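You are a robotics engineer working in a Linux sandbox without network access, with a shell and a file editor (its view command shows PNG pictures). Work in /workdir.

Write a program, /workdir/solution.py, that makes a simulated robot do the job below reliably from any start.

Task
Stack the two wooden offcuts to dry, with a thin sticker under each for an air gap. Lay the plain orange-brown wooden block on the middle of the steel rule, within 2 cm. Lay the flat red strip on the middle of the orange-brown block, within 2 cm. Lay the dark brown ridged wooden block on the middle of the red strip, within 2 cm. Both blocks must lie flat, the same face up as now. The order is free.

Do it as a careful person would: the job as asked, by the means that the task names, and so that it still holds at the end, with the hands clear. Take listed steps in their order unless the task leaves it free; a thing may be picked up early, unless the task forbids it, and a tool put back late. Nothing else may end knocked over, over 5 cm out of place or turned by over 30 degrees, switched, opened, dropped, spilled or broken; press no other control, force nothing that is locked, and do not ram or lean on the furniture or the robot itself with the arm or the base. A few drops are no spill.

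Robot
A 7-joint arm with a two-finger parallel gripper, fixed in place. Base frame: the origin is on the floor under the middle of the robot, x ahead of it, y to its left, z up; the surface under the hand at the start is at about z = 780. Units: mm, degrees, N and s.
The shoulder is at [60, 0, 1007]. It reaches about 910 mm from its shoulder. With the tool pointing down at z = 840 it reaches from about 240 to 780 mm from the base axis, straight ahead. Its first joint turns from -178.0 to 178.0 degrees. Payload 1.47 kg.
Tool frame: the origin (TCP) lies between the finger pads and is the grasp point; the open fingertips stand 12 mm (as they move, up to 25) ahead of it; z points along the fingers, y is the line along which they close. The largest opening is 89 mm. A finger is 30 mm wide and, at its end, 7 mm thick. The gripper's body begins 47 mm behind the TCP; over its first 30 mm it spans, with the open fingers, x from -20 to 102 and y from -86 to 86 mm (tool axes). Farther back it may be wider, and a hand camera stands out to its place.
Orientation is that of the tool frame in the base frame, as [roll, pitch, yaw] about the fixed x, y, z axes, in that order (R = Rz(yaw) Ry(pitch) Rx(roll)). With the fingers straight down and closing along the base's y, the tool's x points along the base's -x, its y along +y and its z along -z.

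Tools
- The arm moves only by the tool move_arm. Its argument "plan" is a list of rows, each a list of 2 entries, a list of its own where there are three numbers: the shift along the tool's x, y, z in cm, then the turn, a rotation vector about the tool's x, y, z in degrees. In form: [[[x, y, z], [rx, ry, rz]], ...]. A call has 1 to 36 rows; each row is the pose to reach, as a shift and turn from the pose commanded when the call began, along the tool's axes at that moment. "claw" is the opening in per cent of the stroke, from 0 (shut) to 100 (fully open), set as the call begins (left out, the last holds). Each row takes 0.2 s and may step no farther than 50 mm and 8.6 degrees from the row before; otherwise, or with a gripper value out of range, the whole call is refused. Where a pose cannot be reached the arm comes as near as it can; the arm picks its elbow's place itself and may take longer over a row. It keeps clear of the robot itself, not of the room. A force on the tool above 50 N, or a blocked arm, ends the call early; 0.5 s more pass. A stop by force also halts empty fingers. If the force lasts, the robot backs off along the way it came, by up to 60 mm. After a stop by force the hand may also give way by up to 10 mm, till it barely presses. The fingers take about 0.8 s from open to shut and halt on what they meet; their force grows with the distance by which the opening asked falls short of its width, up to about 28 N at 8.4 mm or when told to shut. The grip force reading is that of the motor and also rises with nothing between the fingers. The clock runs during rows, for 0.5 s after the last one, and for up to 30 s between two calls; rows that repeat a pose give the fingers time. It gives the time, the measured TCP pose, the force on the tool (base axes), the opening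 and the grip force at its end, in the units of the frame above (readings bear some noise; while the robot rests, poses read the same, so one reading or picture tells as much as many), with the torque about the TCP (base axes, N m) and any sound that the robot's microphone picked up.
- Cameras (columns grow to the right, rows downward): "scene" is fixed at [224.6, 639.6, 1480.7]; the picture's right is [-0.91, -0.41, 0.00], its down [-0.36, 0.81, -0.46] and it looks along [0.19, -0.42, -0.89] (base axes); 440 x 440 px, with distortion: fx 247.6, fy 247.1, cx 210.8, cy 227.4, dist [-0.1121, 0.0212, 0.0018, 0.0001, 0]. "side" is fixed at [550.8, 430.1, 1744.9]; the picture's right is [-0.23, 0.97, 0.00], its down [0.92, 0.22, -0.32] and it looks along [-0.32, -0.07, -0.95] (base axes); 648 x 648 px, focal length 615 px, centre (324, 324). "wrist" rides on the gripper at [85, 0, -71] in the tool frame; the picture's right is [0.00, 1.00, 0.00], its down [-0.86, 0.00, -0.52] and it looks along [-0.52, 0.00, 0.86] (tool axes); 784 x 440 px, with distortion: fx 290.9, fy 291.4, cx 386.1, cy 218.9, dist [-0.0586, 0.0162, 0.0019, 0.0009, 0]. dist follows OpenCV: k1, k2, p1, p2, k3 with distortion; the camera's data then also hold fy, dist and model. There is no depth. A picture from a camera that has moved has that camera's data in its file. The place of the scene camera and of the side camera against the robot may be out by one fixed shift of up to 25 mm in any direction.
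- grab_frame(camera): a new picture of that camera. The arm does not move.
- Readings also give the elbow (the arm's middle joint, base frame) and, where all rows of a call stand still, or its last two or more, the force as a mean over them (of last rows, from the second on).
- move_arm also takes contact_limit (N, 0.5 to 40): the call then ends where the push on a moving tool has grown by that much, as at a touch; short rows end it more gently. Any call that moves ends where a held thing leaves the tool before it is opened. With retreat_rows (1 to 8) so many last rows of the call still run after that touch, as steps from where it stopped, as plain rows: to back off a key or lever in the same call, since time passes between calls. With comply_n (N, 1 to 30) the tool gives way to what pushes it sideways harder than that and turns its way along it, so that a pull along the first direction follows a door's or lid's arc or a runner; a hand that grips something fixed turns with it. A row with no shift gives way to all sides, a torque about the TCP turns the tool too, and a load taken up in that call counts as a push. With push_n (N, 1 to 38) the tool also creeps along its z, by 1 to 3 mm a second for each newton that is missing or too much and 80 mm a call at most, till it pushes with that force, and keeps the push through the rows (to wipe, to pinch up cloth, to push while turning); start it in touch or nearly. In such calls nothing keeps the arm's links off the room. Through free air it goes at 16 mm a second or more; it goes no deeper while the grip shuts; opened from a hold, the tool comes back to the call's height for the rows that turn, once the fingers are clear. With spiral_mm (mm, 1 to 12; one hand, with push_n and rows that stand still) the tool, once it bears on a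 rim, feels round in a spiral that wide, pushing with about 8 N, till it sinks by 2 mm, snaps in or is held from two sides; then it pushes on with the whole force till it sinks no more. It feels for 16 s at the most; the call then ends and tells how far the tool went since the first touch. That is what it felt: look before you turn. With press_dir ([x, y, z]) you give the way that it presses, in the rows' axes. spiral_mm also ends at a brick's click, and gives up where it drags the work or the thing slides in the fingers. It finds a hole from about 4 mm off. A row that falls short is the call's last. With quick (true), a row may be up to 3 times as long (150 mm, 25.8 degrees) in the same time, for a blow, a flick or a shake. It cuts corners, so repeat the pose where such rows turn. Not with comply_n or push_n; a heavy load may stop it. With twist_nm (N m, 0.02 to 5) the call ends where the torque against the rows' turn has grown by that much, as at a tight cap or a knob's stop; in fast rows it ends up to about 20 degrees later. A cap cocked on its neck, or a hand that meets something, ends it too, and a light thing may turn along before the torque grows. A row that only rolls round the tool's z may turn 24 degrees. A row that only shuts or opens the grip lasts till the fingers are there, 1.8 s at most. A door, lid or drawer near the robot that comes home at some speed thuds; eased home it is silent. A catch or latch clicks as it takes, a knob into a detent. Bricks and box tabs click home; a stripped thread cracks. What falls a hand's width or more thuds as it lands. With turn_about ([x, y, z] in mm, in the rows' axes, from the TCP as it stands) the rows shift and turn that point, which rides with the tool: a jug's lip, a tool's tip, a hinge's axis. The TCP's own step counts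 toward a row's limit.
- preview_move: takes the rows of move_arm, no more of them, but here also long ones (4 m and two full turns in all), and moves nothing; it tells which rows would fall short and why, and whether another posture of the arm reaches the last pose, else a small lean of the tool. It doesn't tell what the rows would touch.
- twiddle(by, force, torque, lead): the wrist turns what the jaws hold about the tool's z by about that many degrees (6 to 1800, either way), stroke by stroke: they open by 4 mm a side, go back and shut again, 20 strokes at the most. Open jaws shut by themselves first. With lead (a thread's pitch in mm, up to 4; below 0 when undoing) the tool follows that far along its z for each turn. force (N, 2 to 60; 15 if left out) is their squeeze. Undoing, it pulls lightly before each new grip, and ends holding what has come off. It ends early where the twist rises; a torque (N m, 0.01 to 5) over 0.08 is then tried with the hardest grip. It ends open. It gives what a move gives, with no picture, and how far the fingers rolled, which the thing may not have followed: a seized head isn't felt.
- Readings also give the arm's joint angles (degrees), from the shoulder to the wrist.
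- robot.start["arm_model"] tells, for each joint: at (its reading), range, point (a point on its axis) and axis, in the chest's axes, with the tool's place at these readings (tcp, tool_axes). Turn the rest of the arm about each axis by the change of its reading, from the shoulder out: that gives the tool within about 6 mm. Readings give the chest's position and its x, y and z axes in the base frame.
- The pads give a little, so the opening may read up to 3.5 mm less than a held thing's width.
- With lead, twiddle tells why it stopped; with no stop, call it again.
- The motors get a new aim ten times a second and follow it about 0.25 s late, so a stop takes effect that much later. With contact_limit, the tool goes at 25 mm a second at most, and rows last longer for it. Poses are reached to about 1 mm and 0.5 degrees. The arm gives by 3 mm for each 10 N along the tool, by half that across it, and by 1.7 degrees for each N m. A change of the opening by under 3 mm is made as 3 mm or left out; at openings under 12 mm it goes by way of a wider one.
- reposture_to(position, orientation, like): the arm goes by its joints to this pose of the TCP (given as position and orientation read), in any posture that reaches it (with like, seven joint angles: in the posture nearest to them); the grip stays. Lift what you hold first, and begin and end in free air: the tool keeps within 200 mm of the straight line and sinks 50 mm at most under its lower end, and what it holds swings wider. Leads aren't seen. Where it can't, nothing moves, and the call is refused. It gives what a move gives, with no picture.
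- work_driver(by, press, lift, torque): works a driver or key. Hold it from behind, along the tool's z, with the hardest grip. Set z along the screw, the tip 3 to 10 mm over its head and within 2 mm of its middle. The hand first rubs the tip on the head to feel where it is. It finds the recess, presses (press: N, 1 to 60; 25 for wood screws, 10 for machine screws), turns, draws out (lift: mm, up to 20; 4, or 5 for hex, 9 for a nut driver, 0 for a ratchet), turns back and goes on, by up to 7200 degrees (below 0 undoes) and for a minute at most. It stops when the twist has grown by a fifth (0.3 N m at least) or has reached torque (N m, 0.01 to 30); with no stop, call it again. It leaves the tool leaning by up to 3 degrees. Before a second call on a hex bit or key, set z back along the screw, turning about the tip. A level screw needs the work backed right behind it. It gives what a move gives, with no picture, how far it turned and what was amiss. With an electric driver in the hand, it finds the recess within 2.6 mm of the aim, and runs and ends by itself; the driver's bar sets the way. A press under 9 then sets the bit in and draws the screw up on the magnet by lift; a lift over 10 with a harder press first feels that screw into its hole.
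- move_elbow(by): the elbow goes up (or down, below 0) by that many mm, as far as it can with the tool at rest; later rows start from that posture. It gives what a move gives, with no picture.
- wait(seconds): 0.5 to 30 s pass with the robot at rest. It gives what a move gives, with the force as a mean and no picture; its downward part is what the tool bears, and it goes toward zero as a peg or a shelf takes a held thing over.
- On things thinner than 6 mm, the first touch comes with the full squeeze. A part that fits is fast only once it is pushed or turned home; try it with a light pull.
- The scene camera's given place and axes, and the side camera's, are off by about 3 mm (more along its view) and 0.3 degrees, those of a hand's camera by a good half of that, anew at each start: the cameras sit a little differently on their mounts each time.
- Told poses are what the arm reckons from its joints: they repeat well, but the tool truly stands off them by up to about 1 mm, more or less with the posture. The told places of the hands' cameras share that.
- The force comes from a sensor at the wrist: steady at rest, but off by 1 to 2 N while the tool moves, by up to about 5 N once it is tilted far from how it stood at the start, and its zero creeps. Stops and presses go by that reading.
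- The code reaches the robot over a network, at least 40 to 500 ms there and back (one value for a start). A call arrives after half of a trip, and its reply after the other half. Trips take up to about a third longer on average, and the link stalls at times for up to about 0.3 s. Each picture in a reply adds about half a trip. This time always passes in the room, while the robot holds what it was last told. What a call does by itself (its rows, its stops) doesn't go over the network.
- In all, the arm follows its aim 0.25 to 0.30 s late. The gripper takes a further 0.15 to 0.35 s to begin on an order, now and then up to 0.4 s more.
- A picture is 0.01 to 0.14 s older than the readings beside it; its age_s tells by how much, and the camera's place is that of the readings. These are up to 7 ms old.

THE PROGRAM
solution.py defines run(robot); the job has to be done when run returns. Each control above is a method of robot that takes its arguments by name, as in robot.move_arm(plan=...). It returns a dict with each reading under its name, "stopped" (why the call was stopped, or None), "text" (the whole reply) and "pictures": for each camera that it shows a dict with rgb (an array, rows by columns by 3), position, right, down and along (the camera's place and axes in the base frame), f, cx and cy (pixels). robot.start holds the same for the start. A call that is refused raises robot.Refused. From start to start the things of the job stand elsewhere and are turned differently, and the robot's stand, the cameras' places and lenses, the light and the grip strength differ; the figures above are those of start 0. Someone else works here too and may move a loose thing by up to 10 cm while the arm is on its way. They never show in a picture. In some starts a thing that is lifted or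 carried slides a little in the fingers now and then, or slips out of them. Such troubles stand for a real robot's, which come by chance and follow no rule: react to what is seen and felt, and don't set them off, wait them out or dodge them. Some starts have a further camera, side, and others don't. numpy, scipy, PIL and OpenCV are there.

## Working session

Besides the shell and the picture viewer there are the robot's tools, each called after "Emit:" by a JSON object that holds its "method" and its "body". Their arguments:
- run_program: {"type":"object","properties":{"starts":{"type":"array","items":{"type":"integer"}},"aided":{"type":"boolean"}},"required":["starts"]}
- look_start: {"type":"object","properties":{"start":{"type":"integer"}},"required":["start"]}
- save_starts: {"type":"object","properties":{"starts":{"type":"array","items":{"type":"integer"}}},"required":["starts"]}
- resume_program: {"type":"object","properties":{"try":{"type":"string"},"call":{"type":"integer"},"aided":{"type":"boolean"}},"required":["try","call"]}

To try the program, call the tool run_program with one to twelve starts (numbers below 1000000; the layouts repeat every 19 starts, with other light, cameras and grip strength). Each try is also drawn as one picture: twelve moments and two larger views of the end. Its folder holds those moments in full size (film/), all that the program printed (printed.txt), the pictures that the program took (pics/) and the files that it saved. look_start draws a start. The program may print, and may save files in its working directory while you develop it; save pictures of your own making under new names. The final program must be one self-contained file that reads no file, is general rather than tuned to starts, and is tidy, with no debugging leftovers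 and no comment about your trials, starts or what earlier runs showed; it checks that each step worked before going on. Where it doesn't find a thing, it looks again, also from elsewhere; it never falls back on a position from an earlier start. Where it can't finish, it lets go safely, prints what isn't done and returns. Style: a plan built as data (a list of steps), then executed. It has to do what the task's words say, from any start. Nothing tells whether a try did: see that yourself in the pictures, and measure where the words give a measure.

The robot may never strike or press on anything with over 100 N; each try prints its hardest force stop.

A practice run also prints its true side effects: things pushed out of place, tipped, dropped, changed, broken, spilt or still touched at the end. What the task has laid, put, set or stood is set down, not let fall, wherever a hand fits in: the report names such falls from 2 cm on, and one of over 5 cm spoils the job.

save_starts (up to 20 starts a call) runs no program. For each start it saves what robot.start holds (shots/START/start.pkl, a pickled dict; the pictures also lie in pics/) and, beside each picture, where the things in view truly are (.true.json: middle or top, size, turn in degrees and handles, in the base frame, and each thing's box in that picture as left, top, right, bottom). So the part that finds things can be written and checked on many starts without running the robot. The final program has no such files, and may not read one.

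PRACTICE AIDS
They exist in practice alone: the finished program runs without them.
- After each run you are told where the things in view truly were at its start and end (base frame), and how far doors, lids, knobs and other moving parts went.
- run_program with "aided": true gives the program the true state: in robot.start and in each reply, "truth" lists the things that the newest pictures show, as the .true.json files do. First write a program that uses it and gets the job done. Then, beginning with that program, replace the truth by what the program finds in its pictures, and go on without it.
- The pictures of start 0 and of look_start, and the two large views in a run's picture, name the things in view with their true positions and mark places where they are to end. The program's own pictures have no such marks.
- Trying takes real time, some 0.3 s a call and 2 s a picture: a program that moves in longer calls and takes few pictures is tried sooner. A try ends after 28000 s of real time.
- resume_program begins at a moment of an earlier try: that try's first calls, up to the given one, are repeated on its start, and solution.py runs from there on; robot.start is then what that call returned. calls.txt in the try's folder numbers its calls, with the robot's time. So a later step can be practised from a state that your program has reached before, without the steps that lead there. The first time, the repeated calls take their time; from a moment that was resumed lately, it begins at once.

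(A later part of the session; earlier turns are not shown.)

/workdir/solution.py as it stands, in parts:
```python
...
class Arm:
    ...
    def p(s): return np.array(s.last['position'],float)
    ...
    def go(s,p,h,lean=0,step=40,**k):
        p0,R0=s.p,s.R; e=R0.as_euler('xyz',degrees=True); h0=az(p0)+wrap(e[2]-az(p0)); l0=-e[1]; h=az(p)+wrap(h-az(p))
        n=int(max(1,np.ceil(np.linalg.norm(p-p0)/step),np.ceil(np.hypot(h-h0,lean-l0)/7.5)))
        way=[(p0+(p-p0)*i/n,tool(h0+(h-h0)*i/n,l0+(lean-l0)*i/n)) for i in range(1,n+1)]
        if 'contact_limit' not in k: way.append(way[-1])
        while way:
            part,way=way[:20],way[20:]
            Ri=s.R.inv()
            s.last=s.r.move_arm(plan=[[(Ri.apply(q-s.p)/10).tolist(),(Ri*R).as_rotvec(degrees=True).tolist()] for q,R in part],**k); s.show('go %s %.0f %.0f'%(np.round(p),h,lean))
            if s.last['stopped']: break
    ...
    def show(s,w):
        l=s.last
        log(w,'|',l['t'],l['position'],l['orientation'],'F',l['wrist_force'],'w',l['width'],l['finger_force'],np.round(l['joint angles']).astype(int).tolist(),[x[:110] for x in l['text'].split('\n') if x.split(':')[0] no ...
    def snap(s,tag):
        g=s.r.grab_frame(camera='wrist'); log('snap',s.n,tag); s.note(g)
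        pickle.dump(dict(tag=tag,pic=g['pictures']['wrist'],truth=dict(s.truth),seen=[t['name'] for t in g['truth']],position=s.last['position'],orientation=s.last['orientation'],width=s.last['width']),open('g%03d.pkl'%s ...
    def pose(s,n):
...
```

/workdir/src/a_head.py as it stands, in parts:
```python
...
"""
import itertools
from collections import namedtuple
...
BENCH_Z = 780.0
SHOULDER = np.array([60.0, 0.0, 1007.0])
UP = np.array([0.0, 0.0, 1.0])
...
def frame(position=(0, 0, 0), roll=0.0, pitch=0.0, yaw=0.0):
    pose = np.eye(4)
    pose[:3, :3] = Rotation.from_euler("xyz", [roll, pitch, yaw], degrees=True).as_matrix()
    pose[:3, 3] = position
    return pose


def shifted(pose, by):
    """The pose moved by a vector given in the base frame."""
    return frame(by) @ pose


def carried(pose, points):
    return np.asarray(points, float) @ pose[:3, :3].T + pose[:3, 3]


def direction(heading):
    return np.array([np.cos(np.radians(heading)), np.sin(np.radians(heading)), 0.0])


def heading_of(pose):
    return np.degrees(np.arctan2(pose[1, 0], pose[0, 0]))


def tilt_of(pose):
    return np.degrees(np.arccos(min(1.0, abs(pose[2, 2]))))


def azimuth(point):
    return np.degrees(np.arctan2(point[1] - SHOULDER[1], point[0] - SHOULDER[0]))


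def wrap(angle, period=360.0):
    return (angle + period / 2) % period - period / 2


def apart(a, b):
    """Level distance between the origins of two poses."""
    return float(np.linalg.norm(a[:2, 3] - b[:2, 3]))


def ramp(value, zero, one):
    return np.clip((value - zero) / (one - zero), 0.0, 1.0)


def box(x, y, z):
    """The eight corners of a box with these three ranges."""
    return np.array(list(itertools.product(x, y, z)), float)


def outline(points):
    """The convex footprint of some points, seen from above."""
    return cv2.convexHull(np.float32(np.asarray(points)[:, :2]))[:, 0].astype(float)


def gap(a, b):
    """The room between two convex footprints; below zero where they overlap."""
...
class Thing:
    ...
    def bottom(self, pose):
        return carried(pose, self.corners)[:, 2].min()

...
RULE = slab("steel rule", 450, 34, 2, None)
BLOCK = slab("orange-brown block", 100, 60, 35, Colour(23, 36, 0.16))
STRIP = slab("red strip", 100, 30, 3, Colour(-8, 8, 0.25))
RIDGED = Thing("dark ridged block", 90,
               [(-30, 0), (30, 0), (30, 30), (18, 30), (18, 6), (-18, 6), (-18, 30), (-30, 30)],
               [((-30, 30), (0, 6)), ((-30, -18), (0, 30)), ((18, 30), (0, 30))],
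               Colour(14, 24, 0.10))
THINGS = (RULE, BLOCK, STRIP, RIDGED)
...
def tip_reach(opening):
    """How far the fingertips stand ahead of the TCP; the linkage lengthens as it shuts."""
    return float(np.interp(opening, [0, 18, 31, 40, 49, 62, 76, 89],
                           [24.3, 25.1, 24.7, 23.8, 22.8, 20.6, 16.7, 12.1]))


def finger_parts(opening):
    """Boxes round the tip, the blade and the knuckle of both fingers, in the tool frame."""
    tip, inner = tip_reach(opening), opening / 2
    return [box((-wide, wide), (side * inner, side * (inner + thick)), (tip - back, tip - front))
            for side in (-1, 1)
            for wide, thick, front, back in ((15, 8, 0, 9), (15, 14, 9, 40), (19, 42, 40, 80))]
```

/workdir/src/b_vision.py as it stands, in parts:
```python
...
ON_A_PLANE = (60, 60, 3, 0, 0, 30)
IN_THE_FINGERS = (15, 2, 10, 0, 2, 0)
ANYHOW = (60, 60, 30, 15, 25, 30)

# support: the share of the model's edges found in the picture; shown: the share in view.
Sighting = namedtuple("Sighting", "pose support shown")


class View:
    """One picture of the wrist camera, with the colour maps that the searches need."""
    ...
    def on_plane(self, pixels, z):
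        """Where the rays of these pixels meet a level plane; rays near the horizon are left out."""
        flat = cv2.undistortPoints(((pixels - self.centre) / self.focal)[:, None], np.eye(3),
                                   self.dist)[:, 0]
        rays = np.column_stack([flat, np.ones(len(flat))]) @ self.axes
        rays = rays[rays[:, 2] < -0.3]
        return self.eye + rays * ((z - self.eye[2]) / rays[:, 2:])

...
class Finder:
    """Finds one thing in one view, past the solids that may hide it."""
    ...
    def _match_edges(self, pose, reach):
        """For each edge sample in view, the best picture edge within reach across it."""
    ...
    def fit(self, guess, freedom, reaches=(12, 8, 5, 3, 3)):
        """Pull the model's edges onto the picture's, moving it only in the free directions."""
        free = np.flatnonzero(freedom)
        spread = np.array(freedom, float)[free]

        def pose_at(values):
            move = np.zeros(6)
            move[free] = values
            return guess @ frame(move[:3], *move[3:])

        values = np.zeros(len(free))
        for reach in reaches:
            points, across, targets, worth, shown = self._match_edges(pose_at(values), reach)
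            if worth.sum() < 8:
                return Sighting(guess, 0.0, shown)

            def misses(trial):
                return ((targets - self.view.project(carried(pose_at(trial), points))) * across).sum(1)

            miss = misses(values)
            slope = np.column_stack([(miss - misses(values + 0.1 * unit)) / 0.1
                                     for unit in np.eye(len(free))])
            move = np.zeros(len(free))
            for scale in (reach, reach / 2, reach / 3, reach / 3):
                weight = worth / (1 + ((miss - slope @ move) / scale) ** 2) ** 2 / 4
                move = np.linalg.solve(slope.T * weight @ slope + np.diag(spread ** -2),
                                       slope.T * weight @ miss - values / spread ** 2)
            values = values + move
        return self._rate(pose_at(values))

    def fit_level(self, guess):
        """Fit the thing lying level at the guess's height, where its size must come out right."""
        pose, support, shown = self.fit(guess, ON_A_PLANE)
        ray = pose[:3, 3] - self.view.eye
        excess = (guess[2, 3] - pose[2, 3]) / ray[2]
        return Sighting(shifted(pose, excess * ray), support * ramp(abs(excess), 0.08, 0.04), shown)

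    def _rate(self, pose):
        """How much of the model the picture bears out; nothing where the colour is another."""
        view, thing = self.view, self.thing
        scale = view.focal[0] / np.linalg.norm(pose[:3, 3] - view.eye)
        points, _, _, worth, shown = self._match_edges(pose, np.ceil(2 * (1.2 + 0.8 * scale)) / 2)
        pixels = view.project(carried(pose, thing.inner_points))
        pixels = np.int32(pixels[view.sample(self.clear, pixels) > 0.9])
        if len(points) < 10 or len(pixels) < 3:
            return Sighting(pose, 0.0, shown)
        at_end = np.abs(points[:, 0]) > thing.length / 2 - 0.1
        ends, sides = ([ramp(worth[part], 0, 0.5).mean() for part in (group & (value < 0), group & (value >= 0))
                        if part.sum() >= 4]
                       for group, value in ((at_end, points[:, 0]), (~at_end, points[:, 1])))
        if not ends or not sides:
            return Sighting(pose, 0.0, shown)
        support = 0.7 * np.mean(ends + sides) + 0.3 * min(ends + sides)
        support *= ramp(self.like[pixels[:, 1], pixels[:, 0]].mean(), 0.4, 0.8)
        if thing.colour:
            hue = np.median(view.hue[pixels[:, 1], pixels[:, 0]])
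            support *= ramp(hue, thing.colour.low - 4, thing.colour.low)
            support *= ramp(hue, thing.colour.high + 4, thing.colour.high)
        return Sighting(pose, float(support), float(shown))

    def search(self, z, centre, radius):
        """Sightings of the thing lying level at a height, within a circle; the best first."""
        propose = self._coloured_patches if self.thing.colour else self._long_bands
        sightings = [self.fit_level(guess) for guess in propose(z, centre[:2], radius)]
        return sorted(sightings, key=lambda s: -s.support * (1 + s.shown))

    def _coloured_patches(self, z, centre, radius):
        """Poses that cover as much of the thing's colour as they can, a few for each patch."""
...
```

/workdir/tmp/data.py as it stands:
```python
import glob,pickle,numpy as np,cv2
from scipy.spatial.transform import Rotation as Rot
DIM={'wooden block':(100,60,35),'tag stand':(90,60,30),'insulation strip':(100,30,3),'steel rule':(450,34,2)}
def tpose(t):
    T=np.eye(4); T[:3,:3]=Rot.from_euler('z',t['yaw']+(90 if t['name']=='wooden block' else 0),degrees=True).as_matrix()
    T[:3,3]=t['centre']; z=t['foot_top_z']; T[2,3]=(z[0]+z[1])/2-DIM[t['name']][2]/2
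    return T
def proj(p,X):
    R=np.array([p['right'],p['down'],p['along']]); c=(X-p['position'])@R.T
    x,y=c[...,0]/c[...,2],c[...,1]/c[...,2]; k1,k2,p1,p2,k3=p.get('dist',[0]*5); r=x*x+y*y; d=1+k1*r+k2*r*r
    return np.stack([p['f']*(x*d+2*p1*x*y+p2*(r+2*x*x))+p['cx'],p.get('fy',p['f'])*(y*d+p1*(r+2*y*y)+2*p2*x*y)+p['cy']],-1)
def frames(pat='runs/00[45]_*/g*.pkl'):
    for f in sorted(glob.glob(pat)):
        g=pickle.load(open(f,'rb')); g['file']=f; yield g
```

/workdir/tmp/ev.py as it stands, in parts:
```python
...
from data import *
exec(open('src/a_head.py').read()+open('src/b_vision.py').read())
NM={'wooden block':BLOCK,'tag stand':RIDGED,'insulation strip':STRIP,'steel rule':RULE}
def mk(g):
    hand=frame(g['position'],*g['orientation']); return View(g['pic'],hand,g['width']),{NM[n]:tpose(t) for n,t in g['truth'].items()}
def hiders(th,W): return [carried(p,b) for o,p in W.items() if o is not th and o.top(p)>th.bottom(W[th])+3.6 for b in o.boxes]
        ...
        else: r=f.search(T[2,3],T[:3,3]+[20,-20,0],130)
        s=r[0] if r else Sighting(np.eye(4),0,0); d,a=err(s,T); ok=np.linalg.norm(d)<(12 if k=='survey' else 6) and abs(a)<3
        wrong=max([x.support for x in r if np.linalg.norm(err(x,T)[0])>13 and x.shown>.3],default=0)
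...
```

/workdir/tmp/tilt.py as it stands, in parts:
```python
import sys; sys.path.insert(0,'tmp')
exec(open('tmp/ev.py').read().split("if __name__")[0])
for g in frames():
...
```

```bash
cd /workdir && grep -h "force on the tool" runs/005_start{1,9,12,6}/log.txt | cut -c1-230 | head -24; grep -h -A3 "left the tool" runs/005_start{9,8}/log.txt | cut -c1-260; python - <<'EOF'
import pickle,numpy as np
for s in range(19):
    st=pickle.load(open('shots/%d/start.pkl'%s,'rb')); print(s,st['chest position'],np.round(st['arm_model']['joints'][1]['point'] if 'joints' in st['arm_model'] else 0),st['position'],st.get('stopped','-'))
EOF
```

```text
go [218. 448. 803.] 41 0 | 30.6 [217.9, 447.9, 807.9] [179.7, -0.1, 40.9] F [0.5, 0.3, 0.3] w 60.2 27.5 [72, 15, -1, 127, 0, 38, 30] ['stopped in row 10: the force on the tool changed by as much as was asked; the commanded pose no
go [602. 115. 800.] 45 0 | 44.8 [602.4, 115.6, 803.2] [180.0, 0.1, 44.9] F [-0.1, -0.1, 1.0] w 46.1 0.4 [32, 30, -22, 107, 15, 46, -43] ['stopped in row 11: the force on the tool changed by as much as was asked; the commanded pose
go [216. 449. 836.] 131 0 | 58.8 [216.2, 449.4, 841.4] [-179.7, 0.2, 130.8] F [0.2, -0.7, 1.0] w 30.1 27.0 [67, 11, 4, 125, -1, 44, -59] ['stopped in row 10: the force on the tool changed by as much as was asked; the commanded pos
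go [218. 448. 840.] 41 0 | 84.6 [218.2, 447.8, 845.7] [179.9, 0.1, 41.1] F [0.2, 0.0, 0.5] w 60.2 27.6 [66, 11, 4, 125, -1, 44, 30] ['stopped in row 10: the force on the tool changed by as much as was asked; the commanded pose now
go [333. 263. 808.] 58 0 | 31.7 [334.1, 262.5, 813.8] [-179.9, 0.1, 58.2] F [0.0, -0.3, 0.0] w 60.0 27.7 [12, -1, 32, 147, 1, 34, -15] ['stopped in row 10: the force on the tool changed by as much as was asked; the commanded pose 
go [547.  68. 800.] 45 0 | 46.7 [546.9, 67.5, 803.7] [179.9, 0.1, 45.0] F [-0.2, -0.2, 0.7] w 46.0 0.3 [-1, 18, 9, 123, -5, 39, -34] ['stopped in row 12: the force on the tool changed by as much as was asked; the commanded pose no
go [279. 293. 802.] -17 0 | 64.9 [279.2, 292.8, 804.8] [-180.0, 0.0, -17.0] F [0.3, -0.4, 0.4] w 46.0 0.1 [19, -2, 35, 150, 2, 32, 68] ['stopped in row 11: the force on the tool changed by as much as was asked; the commanded pose 
go [334. 262. 836.] -32 0 | 76.0 [334.2, 261.6, 841.8] [179.8, 0.1, -32.1] F [0.3, -0.3, 0.4] w 29.6 28.0 [14, -6, 30, 146, 5, 40, 72] ['stopped in row 9: the force on the tool changed by as much as was asked; the commanded pose n
go [332. 262. 852.] 59 0 | 101.2 [332.4, 262.3, 857.6] [180.0, -0.1, 59.0] F [0.4, 0.0, 0.1] w 60.0 27.6 [11, -9, 33, 145, 7, 43, -21] ['stopped in row 9: the force on the tool changed by as much as was asked; the commanded pose n
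go [288. 448. 803.] 41 0 | 45.6 [287.6, 448.0, 808.0] [179.7, -0.2, 41.0] F [0.0, -0.1, 0.0] w 60.1 27.2 [24, 25, 41, 120, -25, 44, 40] ['stopped in row 10: the force on the tool changed by as much as was asked; the commanded pose
go [557. 124. 800.] 45 0 | 59.8 [556.8, 123.8, 803.6] [-179.9, 0.0, 45.1] F [-0.4, 0.2, 0.4] w 46.0 0.1 [-10, 23, 25, 118, -15, 42, -21] ['stopped in row 11: the force on the tool changed by as much as was asked; the commanded pos
go [449. 250. 800.] 76 0 | 79.7 [449.9, 249.9, 805.1] [179.9, -0.1, 75.9] F [-0.4, 0.1, 0.8] w 46.0 0.6 [-2, 17, 35, 129, -15, 38, -32] ['stopped in row 11: the force on the tool changed by as much as was asked; the commanded pose
go [438. 269. 800.] 76 0 | 97.9 [439.0, 269.8, 804.9] [-180.0, -0.1, 75.9] F [0.0, -0.2, 0.4] w 46.4 0.0 [0, 17, 35, 129, -16, 38, -29] ['stopped in row 10: the force on the tool changed by as much as was asked; the commanded pose
go [289. 446. 837.] 133 0 | 110.0 [289.2, 446.9, 842.8] [180.0, 0.1, 133.0] F [-0.4, 0.2, 0.2] w 29.9 27.4 [18, 22, 48, 118, -23, 48, -54] ['stopped in row 10: the force on the tool changed by as much as was asked; the commanded p
go [290. 446. 841.] 43 0 | 137.2 [290.3, 446.5, 845.9] [-179.7, 0.1, 43.4] F [-0.4, 0.9, -0.4] w 60.1 27.3 [27, 19, 37, 119, -15, 47, 30] ['stopped in row 10: the force on the tool changed by as much as was asked; the commanded po
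go [471. 114. 802.] -4 0 | 35.6 [471.4, 113.7, 807.7] [-179.9, 0.1, -3.9] F [0.1, 0.1, 0.2] w 60.0 26.4 [2, 8, 13, 137, -3, 35, 21] ['stopped in row 10: the force on the tool changed by as much as was asked; the commanded pose now
go [ 450. -443.  800.] 0 0 | 51.9 [450.5, -443.8, 803.2] [180.0, -0.2, -0.3] F [0.0, 0.0, 0.5] w 46.5 0.1 [-35, 35, -16, 98, 12, 49, -56] ['stopped in row 12: the force on the tool changed by as much as was asked; the commanded po
go [ 452. -371.  800.] 12 0 | 73.6 [452.2, -371.2, 803.4] [-179.7, -0.1, 12.1] F [0.2, -0.1, 0.4] w 46.0 0.2 [-31, 26, -14, 111, 9, 44, -62] ['stopped in row 11: the force on the tool changed by as much as was asked; the commanded
go [472. 115. 836.] 86 0 | 88.5 [471.7, 114.6, 841.6] [-179.9, -0.1, 86.2] F [0.2, 0.2, 0.7] w 29.9 26.1 [2, 3, 14, 136, -1, 41, -70] ['stopped in row 10: the force on the tool changed by as much as was asked; the commanded pose n
go [471. 113. 847.] -4 0 | 117.5 [471.7, 113.6, 852.4] [180.0, -0.1, -4.1] F [-0.5, 0.1, 0.5] w 60.0 26.3 [6, 2, 9, 136, 0, 43, 20] ['stopped in row 10: the force on the tool changed by as much as was asked; the commanded pose now
go [286. 292. 861.] -32 0 | 53.5 [286.4, 293.0, 860.9] [179.8, -0.1, -32.0] F [0.3, 0.1, -0.1] w 0.0 20.0 [18, -11, 34, 146, 9, 44, 77] ['stopped in row 15: the held thing left the tool; the commanded pose is now the measured one']
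    truth insulation strip [279.0, 293.0, 804.0] -17.0 24
snap 10 support insulation strip
grip 89 | 55.4 [286.4, 293.1, 860.9] [179.9, 0.0, -32.0] F [0.2, 0.1, 0.0] w 88.3 0.1 [18, -11, 34, 146, 9, 44, 77] []
--
go [122. 627. 861.] 135 0 | 20.1 [121.8, 627.2, 861.4] [-180.0, -0.2, 134.9] F [-0.2, 0.1, 0.1] w 37.6 1.7 [53, 46, 45, 81, -33, 66, -32] ['stopped in row 4: the held thing left the tool; the commanded pose is now the measured one']
    truth wooden block [123.0, 620.0, 797.0] 59.0 0
snap 4 held wooden block
grip 89 | 22.3 [121.5, 627.2, 861.2] [-180.0, -0.3, 134.9] F [0.0, -0.4, 0.1] w 88.8 0.0 [53, 46, 45, 81, -33, 66, -32] []
0 [-0.1, 0.0, 1007.0] 0 [450.3, 107.4, 993.9] None
1 [0.1, -0.1, 1007.1] 0 [246.1, 362.6, 1089.4] None
2 [-0.1, 0.0, 1007.0] 0 [250.4, 337.5, 1020.5] None
3 [0.1, -0.2, 1007.0] 0 [138.1, 375.8, 1086.0] None
4 [-0.0, 0.0, 1006.9] 0 [401.5, 151.1, 1023.5] None
5 [0.1, -0.1, 1007.0] 0 [28.4, 382.5, 1015.7] None
6 [0.1, -0.0, 1006.9] 0 [462.8, -5.2, 1036.0] None
7 [-0.1, -0.0, 1006.9] 0 [302.7, 433.5, 1010.5] None
8 [0.1, -0.1, 1007.0] 0 [117.2, 390.1, 1082.8] None
9 [-0.0, 0.1, 1007.0] 0 [266.9, 368.8, 1101.0] None
10 [0.0, -0.1, 1006.9] 0 [276.0, 300.5, 1044.9] None
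11 [0.0, 0.1, 1006.9] 0 [208.7, 395.1, 1035.7] None
12 [-0.0, 0.3, 1007.0] 0 [227.8, 449.6, 1012.0] None
13 [0.2, 0.2, 1006.9] 0 [325.9, 330.4, 1025.3] None
14 [0.2, 0.0, 1006.9] 0 [364.1, 286.2, 1096.0] None
15 [-0.2, -0.1, 1007.0] 0 [453.0, 96.0, 1082.3] None
16 [0.1, 0.3, 1007.1] 0 [185.3, 347.7, 1089.0] None
17 [0.0, 0.1, 1007.1] 0 [396.1, 358.2, 1078.8] None
18 [-0.2, -0.1, 1007.2] 0 [176.3, 379.2, 1011.3] None
```

```bash
cd /workdir && python - <<'EOF'
s=open('src/b_vision.py').read()
s=s.replace('''# support: the share of the model's edges found in the picture; shown: the share in view.
Sighting = namedtuple("Sighting", "pose support shown")
''','''# support: the share of the model's edges that the picture bears out; shown: the share of them
# that is in view; whole: whether both ends are in view.
Sighting = namedtuple("Sighting", "pose support shown whole", defaults=(0.0, 0.0, False))


def merit(sighting):
    return sighting.support * (1 + sighting.shown + 0.3 * sighting.whole)
''')
s=s.replace("return Sighting(guess, 0.0, shown)","return Sighting(guess)").replace("return Sighting(pose, 0.0, shown)","return Sighting(pose)")
s=s.replace("return Sighting(pose, float(support), float(shown))","return Sighting(pose, float(support), float(shown), len(ends) == 2)")
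s=s.replace("points, across, targets, worth, shown = self._match_edges(pose_at(values), reach)","points, across, targets, worth, _ = self._match_edges(pose_at(values), reach)")
s=s.replace('''        pose, support, shown = self.fit(guess, ON_A_PLANE)
        ray = pose[:3, 3] - self.view.eye
        excess = (guess[2, 3] - pose[2, 3]) / ray[2]
        return Sighting(shifted(pose, excess * ray), support * ramp(abs(excess), 0.08, 0.04), shown)
''','''        found = self.fit(guess, ON_A_PLANE)
        ray = found.pose[:3, 3] - self.view.eye
        excess = (guess[2, 3] - found.pose[2, 3]) / ray[2]
        return found._replace(pose=shifted(found.pose, excess * ray),
                              support=found.support * ramp(abs(excess), 0.08, 0.04))

    def fit_leaning(self, guess):
        """Fit the thing at any slant, where one of its edges must come out near the bench."""
        found = self.fit(guess, ANYHOW, reaches=(20, 14, 10, 7, 5, 3, 3))
        afloat = abs(self.thing.bottom(found.pose) - BENCH_Z)
        return found._replace(support=found.support * ramp(afloat, 18, 10) * (4 < tilt_of(found.pose) < 50))
''')
s=s.replace('''        """Sightings of the thing lying level at a height, within a circle; the best first."""
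        propose = self._coloured_patches if self.thing.colour else self._long_bands
        sightings = [self.fit_level(guess) for guess in propose(z, centre[:2], radius)]
        return sorted(sightings, key=lambda s: -s.support * (1 + s.shown))
''','''        """Sightings of the thing lying level at a height, within a circle."""
        propose = self._coloured_patches if self.thing.colour else self._long_bands
        return [self.fit_level(guess) for guess in propose(z, centre[:2], radius)]

    def search_leaning(self, centre, radius):
        """Sightings of the thing with one end propped up, within a circle."""
        return [self.fit_leaning(guess @ frame(pitch=pitch))
                for guess in self._coloured_patches(BENCH_Z + 18, centre[:2], radius)
                for pitch in (-22, 0, 22)]
''')
s=s.replace("ANYHOW = (60, 60, 30, 15, 25, 30)","ANYHOW = (60, 60, 30, 15, 25, 30)")
open('src/b_vision.py','w').write(s)
s=open('tmp/ev.py').read()
s=s.replace("s=r[0] if r else Sighting(np.eye(4),0,0)","s=max(r,key=merit,default=Sighting(np.eye(4)))")
open('tmp/ev.py','w').write(s)
EOF
cat > src/c_arm.py <<'EOF'


# ---------------------------------------------------------------- moving

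class Setback(Exception):
    """Something went wrong that another attempt may put right."""


def hand_at(position, heading, lean=0.0):
    """Fingers down and the camera toward the heading; a lean swings the tips that way too."""
    return frame(position, 180.0, -lean, heading)


def outward(heading, place):
    """Of a heading and its opposite, the one that points away from the robot."""
    return azimuth(place) + wrap(heading - azimuth(place), 180)


def within_reach(hand):
    """Whether upper arm and forearm span the way from the shoulder to the wrist."""
    along = hand[:3, 2]
    wrist = hand[:3, 3] - 247 * along - SHOULDER
    aside = wrist - (wrist @ along) * along
    return np.linalg.norm(wrist - 76 * aside / np.linalg.norm(aside)) < 633


def viewpoint(place, heading, distance):
    """A pose that points at a place from a distance, as upright as the reach allows."""
    poses = [hand_at(place, outward(choice, place), lean) @ frame((0, 0, -distance))
             for lean in range(0, 55, 5) for choice in (heading, azimuth(place))]
    return next(filter(within_reach, poses), poses[-1])


def between(start, end, step):
    """Hand poses that lead straight from one to another; the camera stays on the outer side."""
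    def values(hand):
        roll, pitch, yaw = Rotation.from_matrix(hand[:3, :3]).as_euler("xyz", degrees=True)
        radial = azimuth(hand[:3, 3])
        return np.array([*hand[:3, 3], roll % 360, pitch, radial + wrap(yaw - radial)])

    first, change = values(start), values(end) - values(start)
    count = int(max(np.linalg.norm(change[:3]) / step, np.linalg.norm(change[3:]) / 7)) + 1
    return [frame(row[:3], *row[3:]) for row in np.linspace(first, first + change, count + 1)[1:]]


class Arm:
    """The robot's controls in terms of poses."""

    STROKE = 89.0
    TOUCH_N = 3.0
    ROWS_PER_CALL = 24

    def __init__(self, robot):
        self.robot = robot
        self._note(robot.start)

    def _note(self, reply):
        self.pose = frame(reply["position"], *reply["orientation"])
        self.opening = reply["width"]
        self.stopped = reply["stopped"]

    def _run(self, way, **options):
        """Go through these poses; False if the robot stopped on the way."""
        for first in range(0, len(way), self.ROWS_PER_CALL):
            part = way[first:first + self.ROWS_PER_CALL]
            rows = np.linalg.inv(self.pose) @ np.array(part)
            plan = [[(row[:3, 3] / 10).tolist(),
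                     Rotation.from_matrix(row[:3, :3]).as_rotvec(degrees=True).tolist()] for row in rows]
            self._note(self.robot.move_arm(plan=plan, **options))
            if self.stopped:
                return False
            if np.linalg.norm(self.pose[:3, 3] - part[-1][:3, 3]) > 9:
                raise Setback("the arm fell short of a pose")
        return True

    def _way(self, goals, step):
        return [pose for a, b in zip([self.pose] + goals, goals) for pose in between(a, b, step)]

    def move(self, goals, step=40.0, **options):
        """Go through free air by way of these poses, and settle at the last."""
        if not self._run(self._way(goals, step) + goals[-1:], **options):
            raise Setback("a move was stopped: " + str(self.stopped))

    def rise(self, by):
        self.move([shifted(self.pose, by * UP)], step=20)

    def travel(self, goal, over):
        """Go to a pose with the hand no lower on the way than a height."""
        lifted = [shifted(pose, max(0.0, over - pose[2, 3]) * UP) for pose in (self.pose, goal)]
        self.move(lifted + [goal])

    def feel(self, goal, slack):
        """Creep to a pose until a touch; returns how far short of it the hand stopped.

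        A touch that comes more than the slack short of it counts only if it comes again.
        """
        short = np.inf
        for _ in range(4):
            rest = self.pose[:3, 3] - goal[:3, 3]
            near = shifted(goal, rest * min(1.0, 16 / (np.linalg.norm(rest) + 1e-6)))
            way = between(self.pose, near, 4.5) + between(near, goal, 1.5)
            arrived = self._run(way, contact_limit=self.TOUCH_N)
            before, short = short, np.linalg.norm(self.pose[:3, 3] - goal[:3, 3])
            if arrived or short < slack or before - short < 2.5:
                break
        return short

    def grip(self, opening):
        self._run([self.pose], claw=min(100.0, 100 * opening / self.STROKE))

    def holds(self, thing):
        return abs(self.opening - thing.width) < min(4.5, 0.1 * thing.width)

    def unfold(self, hand):
        """Go to a pose by the joints, into the elbow-up posture that has room all round."""
        radial = azimuth(hand[:3, 3])
        self._note(self.robot.reposture_to(
            position=hand[:3, 3].tolist(),
            orientation=Rotation.from_matrix(hand[:3, :3]).as_euler("xyz", degrees=True).tolist(),
            like=[float(radial), 0, 0, 100, 0, 80, float(wrap(radial - heading_of(hand)))]))

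    def look(self):
        picture = self.robot.grab_frame(camera="wrist")["pictures"]["wrist"]
        return View(picture, self.pose, self.opening)
EOF
cat > src/d_bench.py <<'EOF'


# ---------------------------------------------------------------- what lies where

SEEN = 0.6          # least support of a sighting that is believed
CARRY_GAP = 30.0    # a carried thing stays this far over the bench, so a slip does no harm
CROSS_GAP = 12.0    # and this far over what it crosses

# hand: the pose at full depth; opening: the fingers' opening on the way down; room: beside them.
Grasp = namedtuple("Grasp", "hand opening room")


def finger_sweep(thing, opening):
    """The space that the fingers pass through between an opening and a thing's width."""
    return [np.vstack(pair) for pair in zip(finger_parts(opening), finger_parts(thing.width))]


class Bench:
    """The poses of the things that lie on the bench, and the room between them."""

    def __init__(self):
        self.poses = {}

    def others(self, thing):
        return [(other, pose) for other, pose in self.poses.items() if other is not thing]

    def lying_on(self, thing):
        """The things that rest on a thing, or on what rests on it."""
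        own = self.poses[thing]
        return [(other, pose) for other, pose in self.others(thing)
                if pose[2, 3] > own[2, 3] + thing.height - 1
                and gap(other.footprint(pose), thing.footprint(own)) < 0]

    def lies_on(self, thing, support, middle, tolerance):
        """Whether a thing lies flat on top of another, with its middle near a point."""
        pose = self.poses[thing]
        return (tilt_of(pose) < 4 and abs(pose[2, 3] - support.top(self.poses[support])) < 4
                and np.linalg.norm(pose[:2, 3] - middle[:2]) < tolerance)

    def settled(self, thing, pose):
        """A level pose, moved onto the top of what lies under its middle at about that height."""
        tops = [other.top(place) for other, place in self.others(thing)
                if gap(other.footprint(place), thing.footprint(pose) * 0.01 + pose[:2, 3] * 0.99) < 0]
        level = max([BENCH_Z] + [top for top in tops if top < pose[2, 3] + 4])
        return shifted(pose, (level - pose[2, 3]) * UP) if abs(level - pose[2, 3]) < 4 else pose

    def see(self, view, thing, in_hand=(), radius=150.0):
        """Bring a thing's pose up to date from a view; returns the sighting, or None."""
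        known = self.poses[thing]
        hiders = self.lying_on(thing) + list(in_hand)
        finder = Finder(view, thing, [carried(pose, part) for other, pose in hiders for part in other.boxes])
        best = finder.fit_leaning(known) if tilt_of(known) > 4 else finder.fit_level(known)
        if radius and (best.support < 0.7 or not best.whole):
            levels = {BENCH_Z} | {round(other.top(pose)) for other, pose in self.others(thing)
                                  if thing.colour and other.top(pose) > BENCH_Z + 10
                                  and apart(pose, known) < radius}
            best = max([best] + [found for z in levels for found in finder.search(z, known[:3, 3], radius)],
                       key=merit)
        if radius and thing.colour and best.support < 0.8:
            leaning = max(finder.search_leaning(known[:3, 3], radius), key=merit, default=best)
            best = leaning if merit(leaning) > 1.15 * merit(best) else best
        if best.support < SEEN or best.shown < 0.3 or (not radius and apart(best.pose, known) > 15):
            return None
        self.poses[thing] = best.pose if tilt_of(best.pose) > 4 else self.settled(thing, best.pose)
        return best

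    def room(self, solids, obstacles):
        """The least level gap between some solids and those obstacles that reach up to them."""
        return min([100.0] + [gap(outline(solid), other.footprint(pose))
                              for other, pose in obstacles for solid in solids
                              if solid[:, 2].min() < other.top(pose) + 1])

    def obstacles_round(self, thing):
        """What the fingers must stay clear of: all but a block that carries the thing."""
        level = self.poses[thing][2, 3]
        return [(other, pose) for other, pose in self.others(thing)
                if other is RULE or abs(other.top(pose) - level) > 4 or tilt_of(self.poses[thing]) > 4]

    def choose_grasp(self, thing, favourite):
        """A grasp across the thing's width, near a favourite offset along it, with room for it."""
        pose = self.poses[thing]
        if abs(wrap(heading_of(pose) - azimuth(pose[:3, 3]))) > 90:
            pose = pose @ frame(yaw=180)
        limit, depth = (50, -6) if thing.thin else (25, 4)
        obstacles, rated = self.obstacles_round(thing), []
        for offset in range(-limit, limit + 1, 5):
            for lean in range(0, 32, 2):
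                tips = (offset, 0, depth + 15 * np.sin(np.radians(lean)))
                hand = pose @ hand_at(tips, 0, lean) @ frame((0, 0, -tip_reach(thing.width)))
                if within_reach(shifted(hand, 45 * UP)):
                    break
            for spare in (16, 10):
                opening = thing.width + spare
                room = self.room([carried(hand, part) for part in finger_sweep(thing, opening)], obstacles)
                worth = min(room, 7) + spare / 3 - abs(offset - favourite) / 15 - lean / 8
                rated.append((worth, Grasp(hand, opening, room)))
        return max(rated, key=lambda pair: pair[0])[1]

    def rule_frame(self):
        """The rule's pose with y toward the back of the bench, away from the robot."""
        pose = self.poses[RULE]
        return pose if pose[:3, 1] @ (pose[:3, 3] - SHOULDER) > 0 else pose @ frame(yaw=180)

    def plan_route(self, thing, grip, goal):
        """Low poses for a held thing that lead from where it is to over a goal.

        The route stays behind the rule's line, which is known to be over the bench, passes
        beside the tall things where it can, and climbs where it nears one.
        """
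        release = np.linalg.inv(grip)
        start, rule = self.poses[thing], self.rule_frame()
        tall = [(other.footprint(pose), other.top(pose), apart(pose, goal) > 25)
                for other, pose in self.others(thing) if other.top(pose) > BENCH_Z + 10]
        to_rule = np.linalg.inv(rule)
        low, high = sorted(carried(to_rule, [start[:3, 3], goal[:3, 3]])[:, 0])
        corners = [(start[:3, 3] + goal[:3, 3]) / 2] + [
            carried(rule, (x, y, 0)) for x in np.arange(low + 50, high + 50, 50) for y in range(0, 241, 40)]

        def by_way_of(corner):
            turn = shifted(goal, corner - goal[:3, 3])
            return [hand @ grip for a, b in ((start, turn), (turn, goal))
                    for hand in between(a @ release, b @ release, 22)]

        def cost(route):
            total = 0.0
            for before, pose in zip([start] + route, route):
                footprint = thing.footprint(pose)
                hazard = sum(8 * ramp(gap(footprint, other), 25, 0) for other, _, avoid in tall if avoid)
                hazard += 2 * ramp(carried(to_rule, pose[:3, 3])[1], 100, 200)
                hazard += 50 * (not within_reach(shifted(pose @ release, CARRY_GAP * UP)))
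                total += (1 + hazard) * apart(before, pose)
            return total

        route = [start] + min(map(by_way_of, corners), key=cost)
        needs = [max([BENCH_Z + CARRY_GAP] + [top + CROSS_GAP for other, top, _ in tall
                                              if gap(thing.footprint(pose), other) < 30]) for pose in route]
        return [shifted(pose, (max(needs[max(i - 1, 0):i + 2]) - thing.bottom(pose)) * UP)
                for i, pose in enumerate(route)]
EOF
cat > src/e_job.py <<'EOF'


# ---------------------------------------------------------------- the job

# A thing is to lie on another, crosswise to a third, this far along from the middle.
Layer = namedtuple("Layer", "thing on across along", defaults=(0.0,))

STACK = [Layer(BLOCK, on=RULE, across=RULE),
         Layer(STRIP, on=BLOCK, across=RULE),
         Layer(RIDGED, on=STRIP, across=STRIP)]

ATTEMPTS = 12
TOLERANCES = (7.0, 10.0, 13.0)   # for a layer after its first, second and later set-downs
FINAL_TOLERANCE = 16.0


class Unfinished(Exception):
    """A step that cannot be done."""


class Job:
    """The steps of the plan, and the moves that they are made of."""

    def __init__(self, robot):
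        self.arm, self.bench = Arm(robot), Bench()
        self.start_azimuth = azimuth(self.arm.pose[:3, 3])
        self.held = None        # the thing in the fingers
        self.grip = None        # its pose in the tool frame
        self.bias = None        # what turns the camera's idea of that pose into the true one
        self.origin = None      # where the hand took it

    # ---- looking

    def survey(self, things=THINGS):
        """Sweep the bench from above until each of these things has been seen in full."""
        best = {thing: Sighting(None) for thing in things}
        views = [(turn, reach, lean) for reach, lean in ((470, 25), (540, 40))
                 for turn in (0, 40, -40, 80, -80)]
        for turn, reach, lean in views:
            wanted = [thing for thing in things
                      if best[thing].support < 0.68 or best[thing].shown < 0.9 or not best[thing].whole]
            if not wanted or (lean > 25 and all(found.support > SEEN for found in best.values())):
                break
            heading = self.start_azimuth + turn
            try:
                self.rise_clear()
                self.arm.unfold(hand_at(SHOULDER + reach * direction(heading) + 93 * UP, heading, lean))
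            except self.arm.robot.Refused:
                continue
            view = self.arm.look()
            middle = view.on_plane(np.array([view.centre - (0, 70)]), BENCH_Z)[0]
            for thing in wanted:
                sightings = Finder(view, thing).search(BENCH_Z, middle, 700 if thing.colour else 400)
                best[thing] = max([best[thing]] + [s for s in sightings if s.shown > 0.35], key=merit)
        missing = [thing.name for thing in things if best[thing].support < 0.45]
        if missing:
            raise Unfinished("could not find the " + " or the ".join(missing))
        self.bench.poses.update({thing: found.pose for thing, found in best.items()})

    def safe_height(self):
        return max([BENCH_Z + 35] + [thing.top(pose) for thing, pose in self.bench.poses.items()]) + 45

    def rise_clear(self):
        if self.arm.pose[2, 3] < self.safe_height() - 3:
            self.arm.rise(self.safe_height() - self.arm.pose[2, 3])

    def look_over(self, thing, farther=0.0, turn=0.0):
        """A view from above a thing; the long rule lies across the picture."""
        pose = self.bench.poses[thing]
        distance, heading = (190, heading_of(pose) + 90) if thing is RULE else (80, heading_of(pose))
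        place = np.append(pose[:2, 3], thing.top(pose))
        self.arm.travel(viewpoint(place, heading + turn, distance + farther), self.safe_height())
        return self.arm.look()

    def locate(self, thing):
        """Find a thing from close by; if it is not there, from higher up, aslant, and all over."""
        views = [(0, 0), (110, 0), (60, 50), (60, -50)]
        for sweep in (False, True):
            if sweep:
                self.survey([thing])
            for farther, turn in views:
                found = self.bench.see(self.look_over(thing, farther, turn), thing, radius=150 + farther)
                if found and not found.whole:
                    found = self.bench.see(self.look_over(thing, farther), thing)
                if found and (found.whole or self.bench.lying_on(thing)):
                    return
        raise Setback("could not see the " + thing.name)

    def inspect(self, things):
        """Look at these things from over the rule, the topmost first, and at what lies by."""
        view = self.look_over(RULE)
        for thing in sorted(THINGS, key=lambda other: -self.bench.poses[other][2, 3]):
            needed = thing in things
            found = self.bench.see(view, thing, radius=150 * needed)
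            if needed and not (found and found.whole):
                self.locate(thing)

    def middle_of(self, layer):
        """The point on its support where a layer's middle belongs."""
        return carried(self.bench.poses[layer.on], (layer.along, 0, layer.on.height))

    def in_place(self, layer, tolerance):
        return self.bench.lies_on(layer.thing, layer.on, self.middle_of(layer), tolerance)

    def goal_of(self, layer, grip):
        """The layer's pose at rest, turned so that the hand's camera stays on the outer side."""
        middle = self.middle_of(layer)
        across = heading_of(self.bench.poses[layer.across]) + 90
        radial, now = azimuth(middle), heading_of(self.arm.pose)

        def effort(pose):
            heading = heading_of(pose @ np.linalg.inv(grip))
            off = wrap(heading - radial)
            return abs(radial + off - (radial + wrap(now - radial))) + 1000 * (abs(off) > 115)

        return min((frame(middle, yaw=across + turn) for turn in (0, 180)), key=effort)

    # ---- handling

    def pick(self, thing, favourite):
        """Take a thing by its width, after a last look at it from just above."""
        arm, bench = self.arm, self.bench
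        grasp = bench.choose_grasp(thing, favourite)
        if grasp.room < 2 and thing.thin and tilt_of(bench.poses[thing]) < 4:
            self.slide_free(thing)
            raise Setback("there was no room for the fingers beside the " + thing.name)
        before = bench.poses[thing]
        normal = before[:3, 2]
        arm.grip(grasp.opening)
        arm.travel(shifted(grasp.hand, 46 * normal), self.safe_height())
        if thing.thin and arm.feel(shifted(grasp.hand, 22 * normal), 0) > 4:
            raise Setback("the fingers met something over the " + thing.name)
        found = bench.see(arm.look(), thing)
        after = bench.poses[thing]
        if not found or apart(before, after) > 8 or abs(wrap(heading_of(after) - heading_of(before), 180)) > 6:
            raise Setback("the " + thing.name + " was no longer where it had been")
        hand = shifted(grasp.hand, after[:3, 3] - before[:3, 3])
        arm.move([shifted(hand, ((arm.pose[:3, 3] - hand[:3, 3]) @ normal) * normal)])
        slack = 13 if thing.thin else 3
        if arm.feel(hand, slack) > slack:
            raise Setback("the fingers met something beside the " + thing.name)
        arm.grip(0)
        if not arm.holds(thing):
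            raise Setback("the fingers missed the " + thing.name)

        grip = np.linalg.inv(arm.pose) @ after
        _, pitch, yaw = Rotation.from_matrix(grip[:3, :3]).as_euler("xyz", degrees=True)
        self.grip = frame(grip[:3, 3] * (1, 0, 1), 180, pitch, 180 * round(yaw / 180))
        self.held, self.origin, self.bias = thing, arm.pose, np.eye(4)
        seen = self.see_held(arm.look())
        if seen is not None:
            self.bias = self.grip @ np.linalg.inv(seen)
        bench.poses[thing] = arm.pose @ self.grip

    def see_held(self, view):
        """The held thing's pose in the tool frame as the camera has it, or None."""
        guess = self.arm.pose @ np.linalg.inv(self.bias) @ self.grip
        found = Finder(view, self.held).fit(guess, IN_THE_FINGERS, reaches=(24, 16, 12, 8, 5, 3))
        return np.linalg.inv(self.arm.pose) @ found.pose if found.support > 0.55 else None

    def convey(self, poses):
        """Take the held thing through these poses, then see how it sits in the fingers."""
        self.arm.move([pose @ np.linalg.inv(self.grip) for pose in poses], step=36)
        if not self.arm.holds(self.held):
            raise Setback("the " + self.held.name + " slipped out")
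        view = self.arm.look()
        seen = self.see_held(view)
        if seen is not None:
            self.grip = self.bias @ seen
        self.bench.poses[self.held] = self.arm.pose @ self.grip
        return view

    def carry(self, layer):
        """Bring the held thing over its place; it is checked for sliding before each climb."""
        thing, bench = layer.thing, self.bench
        route = bench.plan_route(thing, self.grip, self.goal_of(layer, self.grip))
        bottoms = [thing.bottom(pose) for pose in route]
        stops = [i for i in range(1, len(route)) if bottoms[i] > bottoms[i - 1] + 3] + [len(route)]
        for first, last in zip([0] + stops, stops):
            view = self.convey(route[first:last])
        for _ in range(3):
            bench.see(view, layer.on, in_hand=[(thing, bench.poses[thing])])
            over = shifted(self.goal_of(layer, self.grip), CROSS_GAP * UP)
            over[2, 3] = max(over[2, 3], bottoms[-1])
            now = bench.poses[thing]
            if apart(now, over) < 2:
                break
            view = self.convey([shifted(now, max(0.0, over[2, 3] - now[2, 3]) * UP), over])

    def set_down(self, level):
        """Lower the held thing until it rests on something, then let go and rise."""
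        arm, thing = self.arm, self.held
        for z in (level, BENCH_Z):
            drop = thing.bottom(arm.pose @ self.grip) - z
            arm.feel(shifted(arm.pose, -(drop + 7) * UP), 11)
            if not arm.holds(thing):
                raise Setback("the " + thing.name + " slipped out")
            if arm.stopped:
                self.let_go()
                return
        raise Setback("nothing was felt under the " + thing.name)

    def let_go(self):
        """Open the fingers round what they held, note where that must lie now, and rise."""
        thing, self.held = self.held, None
        pose = self.arm.pose @ self.grip
        tops = [other.top(place) for other, place in self.bench.others(thing)
                if gap(other.footprint(place), thing.footprint(pose) * 0.01 + pose[:2, 3] * 0.99) < 0]
        self.bench.poses[thing] = frame((*pose[:2, 3], max([BENCH_Z] + tops)), yaw=heading_of(pose))
        if self.arm.holds(thing):
            self.arm.grip(thing.width + 12)
        self.rise_clear()
        self.arm.grip(Arm.STROKE)

    def recover(self, opening):
        """Free the hand after a setback; what it still holds goes back where it was taken."""
        arm = self.arm
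        if self.held and arm.holds(self.held):
            arm.travel(shifted(self.origin, CARRY_GAP * UP), self.safe_height() + 15)
            self.set_down(self.held.bottom(self.origin @ self.grip))
        elif self.held:
            self.let_go()
        else:
            if arm.opening < opening - 8:
                arm.grip(opening)
            self.rise_clear()
            arm.grip(Arm.STROKE)

    def slide_free(self, thing):
        """Draw a flat thing with the fingertips to where the fingers have room beside it."""
        arm, bench = self.arm, self.bench
        pose, rule = bench.poses[thing], bench.rule_frame()
        obstacles = bench.obstacles_round(thing)
        tall = [(other, place) for other, place in obstacles if not other.thin]

        def worth(way):
            passing = bench.room([carried(shifted(pose, way * part), thing.corners) for part in (0.3, 0.6)], tall)
            end = shifted(pose, way)
            reach = box((-15, 15), (-thing.width / 2 - 22, thing.width / 2 + 22), (-6, 0))
            behind = carried(np.linalg.inv(rule), end[:3, 3])[1]
            return (min(bench.room([carried(end, reach)], obstacles), 10) + 3 * min(passing, 3)
                    + min(behind, 0) - np.linalg.norm(way) / 20)

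        way = max((length * direction(heading_of(pose) + turn)
                   for length in (30, 50, 70, 90) for turn in range(0, 360, 30)), key=worth)
        top = carried(pose, (0, 0, thing.height))
        hand = hand_at(top + tip_reach(0) * UP, outward(heading_of(pose), top))
        arm.grip(0)
        arm.travel(shifted(hand, 40 * UP), self.safe_height())
        if arm.feel(shifted(hand, -6 * UP), 10) < 10 and arm.stopped:
            arm.move([shifted(arm.pose, way)], step=5, push_n=4)
            bench.poses[thing] = shifted(pose, way)
        self.rise_clear()

    # ---- the steps

    def lay(self, layer):
        """Lay a thing in its place, again if need be, until a look shows it there."""
        thing, laid, failed = layer.thing, 0, 0
        for _ in range(ATTEMPTS):
            try:
                if apart(self.bench.poses[thing], frame(self.middle_of(layer))) < 40:
                    self.inspect([thing, layer.on])
                    if self.in_place(layer, TOLERANCES[min(max(laid - 1, 0), 2)]):
                        return
                self.locate(thing)
                self.pick(thing, favourite=(0, 15, -15)[failed // 2 % 3])
                self.carry(layer)
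                self.set_down(self.middle_of(layer)[2])
                laid += 1
            except Setback as why:
                print(f"Trying again: {why}.")
                failed += 1
                self.recover(thing.width + 12)
        raise Unfinished(f"the {thing.name} would not come to lie on the {layer.on.name}")

    def set_aside(self, thing):
        """Lay a thing on the rule beside its middle, on the side with more room."""
        def worth(layer):
            spot = frame(self.middle_of(layer), yaw=heading_of(self.bench.poses[RULE]) + 90)
            others = [pair for pair in self.bench.others(thing) if pair[0] is not RULE]
            room = self.bench.room([carried(shifted(spot, -3 * UP), thing.corners)], others)
            return min(room, 35) + apart(spot, self.bench.poses[STRIP]) / 100

        self.lay(max((Layer(thing, RULE, RULE, along) for along in (-130, 130)), key=worth))

    def make_room(self):
        """Measure the rule, and set aside what lies where the stack and the fingers will go."""
        self.inspect([RULE])
        site = carried(self.bench.poses[RULE], box((-55, 55), (-55, 55), (-2, 0)))
        for thing in (RIDGED, STRIP):
            if self.bench.room([site], [(thing, self.bench.poses[thing])]) < 8:
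                self.set_aside(thing)

    def check_stack(self):
        """Look at the whole stack once more, and build it anew from a layer that has shifted."""
        for last_look in (False, True):
            self.inspect([RULE, STRIP, RIDGED])
            faults = [i for i, layer in enumerate(STACK) if not self.in_place(layer, FINAL_TOLERANCE)]
            if not faults:
                return
            if last_look:
                raise Unfinished(f"the {STACK[faults[0]].thing.name} is not in its place")
            for layer in reversed(STACK[faults[0] + 1:]):
                self.set_aside(layer.thing)
            for layer in STACK[faults[0]:]:
                self.lay(layer)


def build_plan():
    """The steps in their order: what each is to bring about, the method, and its arguments."""
    return ([("find the things", Job.survey, ()),
             ("make room at the middle of the rule", Job.make_room, ())]
            + [(f"lay the {layer.thing.name} on the {layer.on.name}", Job.lay, (layer,)) for layer in STACK]
            + [("check the stack", Job.check_stack, ())])


def run(robot):
    job, plan = Job(robot), build_plan()
    for number, (_, method, arguments) in enumerate(plan):
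        try:
            method(job, *arguments)
        except (Unfinished, Setback, robot.Refused) as why:
            print(f"Stopped: {why}. Not done: " + "; ".join(aim for aim, _, _ in plan[number:]) + ".")
            with contextlib.suppress(Setback, robot.Refused):
                job.recover(Arm.STROKE)
            return
    print("The stack is built.")
EOF
sed -i 's/^import itertools$/import contextlib\nimport itertools/' src/a_head.py
cat > tmp/shim.py <<'EOF'


# ================= development shim
import pickle, traceback, time
_LOG = open('log.txt', 'w')
def log(*a): print(*a, file=_LOG, flush=True)
def ps(p): return '%s h%.1f t%.1f' % (p[:3, 3].round(1).tolist(), heading_of(p), tilt_of(p))
_NM = {'wooden block': BLOCK, 'tag stand': RIDGED, 'insulation strip': STRIP, 'steel rule': RULE}
class Spy:
    def __init__(s, r): s.r = r; s.start = s.last = r.start; s.Refused = r.Refused; s.n = 0; s.truth = {}
    def __getattr__(s, name):
        def call(**k):
            rep = getattr(s.r, name)(**k)
            for t in rep.get('truth', []):
                if t['name'] in _NM:
                    o = s.truth.get(t['name'])
                    if o is None or np.abs(np.array(o['centre']) - t['centre']).max() > 1 or o['yaw'] != t['yaw']: log('      truth', t['name'], t['centre'], t['yaw'], t['tilt'])
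                    s.truth[t['name']] = t
            if name == 'grab_frame':
                log('   snap', s.n)
                pickle.dump(dict(tag='x', pic=rep['pictures']['wrist'], truth=dict(s.truth), position=s.last['position'], orientation=s.last['orientation'], width=s.last['width']), open('g%03d.pkl' % s.n, 'wb')); s.n += 1
            else:
                s.last = rep
                log('   ', rep['t'], name[:4], len(k.get('plan', [])), {a: round(b, 1) for a, b in k.items() if a in ('claw', 'contact_limit', 'push_n')}, rep['position'], np.round(rep['orientation']).astype(int).tolist(), 'w', rep['width'], 'Fz', rep['wrist_force'][2], (rep['stopped'] or '')[:50], 'SHORT' if 'out of reach' in rep['text'] else '')
            return rep
        return call
def _wrap(cls, name, show):
    f = getattr(cls, name)
    def g(self, *a, **k):
        if not show: log(name, *[getattr(x, 'name', getattr(getattr(x, 'thing', 0), 'name', x)) for x in a])
        t = time.process_time()
        try: r = f(self, *a, **k)
        except Exception as e:
            if not show: log('!!', name, repr(e))
            raise
        if show: log('  ', name, show(self, a, r), '(%.1fs)' % (time.process_time() - t))
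        return r
    setattr(cls, name, g)
for _n in 'survey locate inspect pick carry set_down let_go recover slide_free lay set_aside check_stack'.split(): _wrap(Job, _n, None)
_wrap(Bench, 'see', lambda s, a, r: a[1].name + (' %s sup %.2f sh %.2f %s' % (ps(s.poses[a[1]]), r.support, r.shown, r.whole) if r else ' NONE'))
_wrap(Bench, 'choose_grasp', lambda s, a, r: '%s open %s room %.1f' % (ps(r.hand), r.opening, r.room))
_wrap(Bench, 'plan_route', lambda s, a, r: ' '.join('%d,%d,%d' % tuple(carried(np.linalg.inv(s.rule_frame()), p[:3, 3])) for p in r[::2]))
_wrap(Job, 'see_held', lambda s, a, r: 'NONE' if r is None else ps(r) + ' -> ' + ps(s.bias @ r))
_run = run
def run(robot):
    try: (globals().get('test') or _run)(Spy(robot))
    except Exception: log(traceback.format_exc()); print(traceback.format_exc()[-600:])
EOF
cat > tmp/build.sh <<'EOF'
cd /workdir; cat src/a_head.py src/b_vision.py src/c_arm.py src/d_bench.py src/e_job.py "$@" > solution.py; python -c "import ast;ast.parse(open('solution.py').read())"; wc -l solution.py
EOF
sh tmp/build.sh tmp/shim.py
```

```text
1099 solution.py
```

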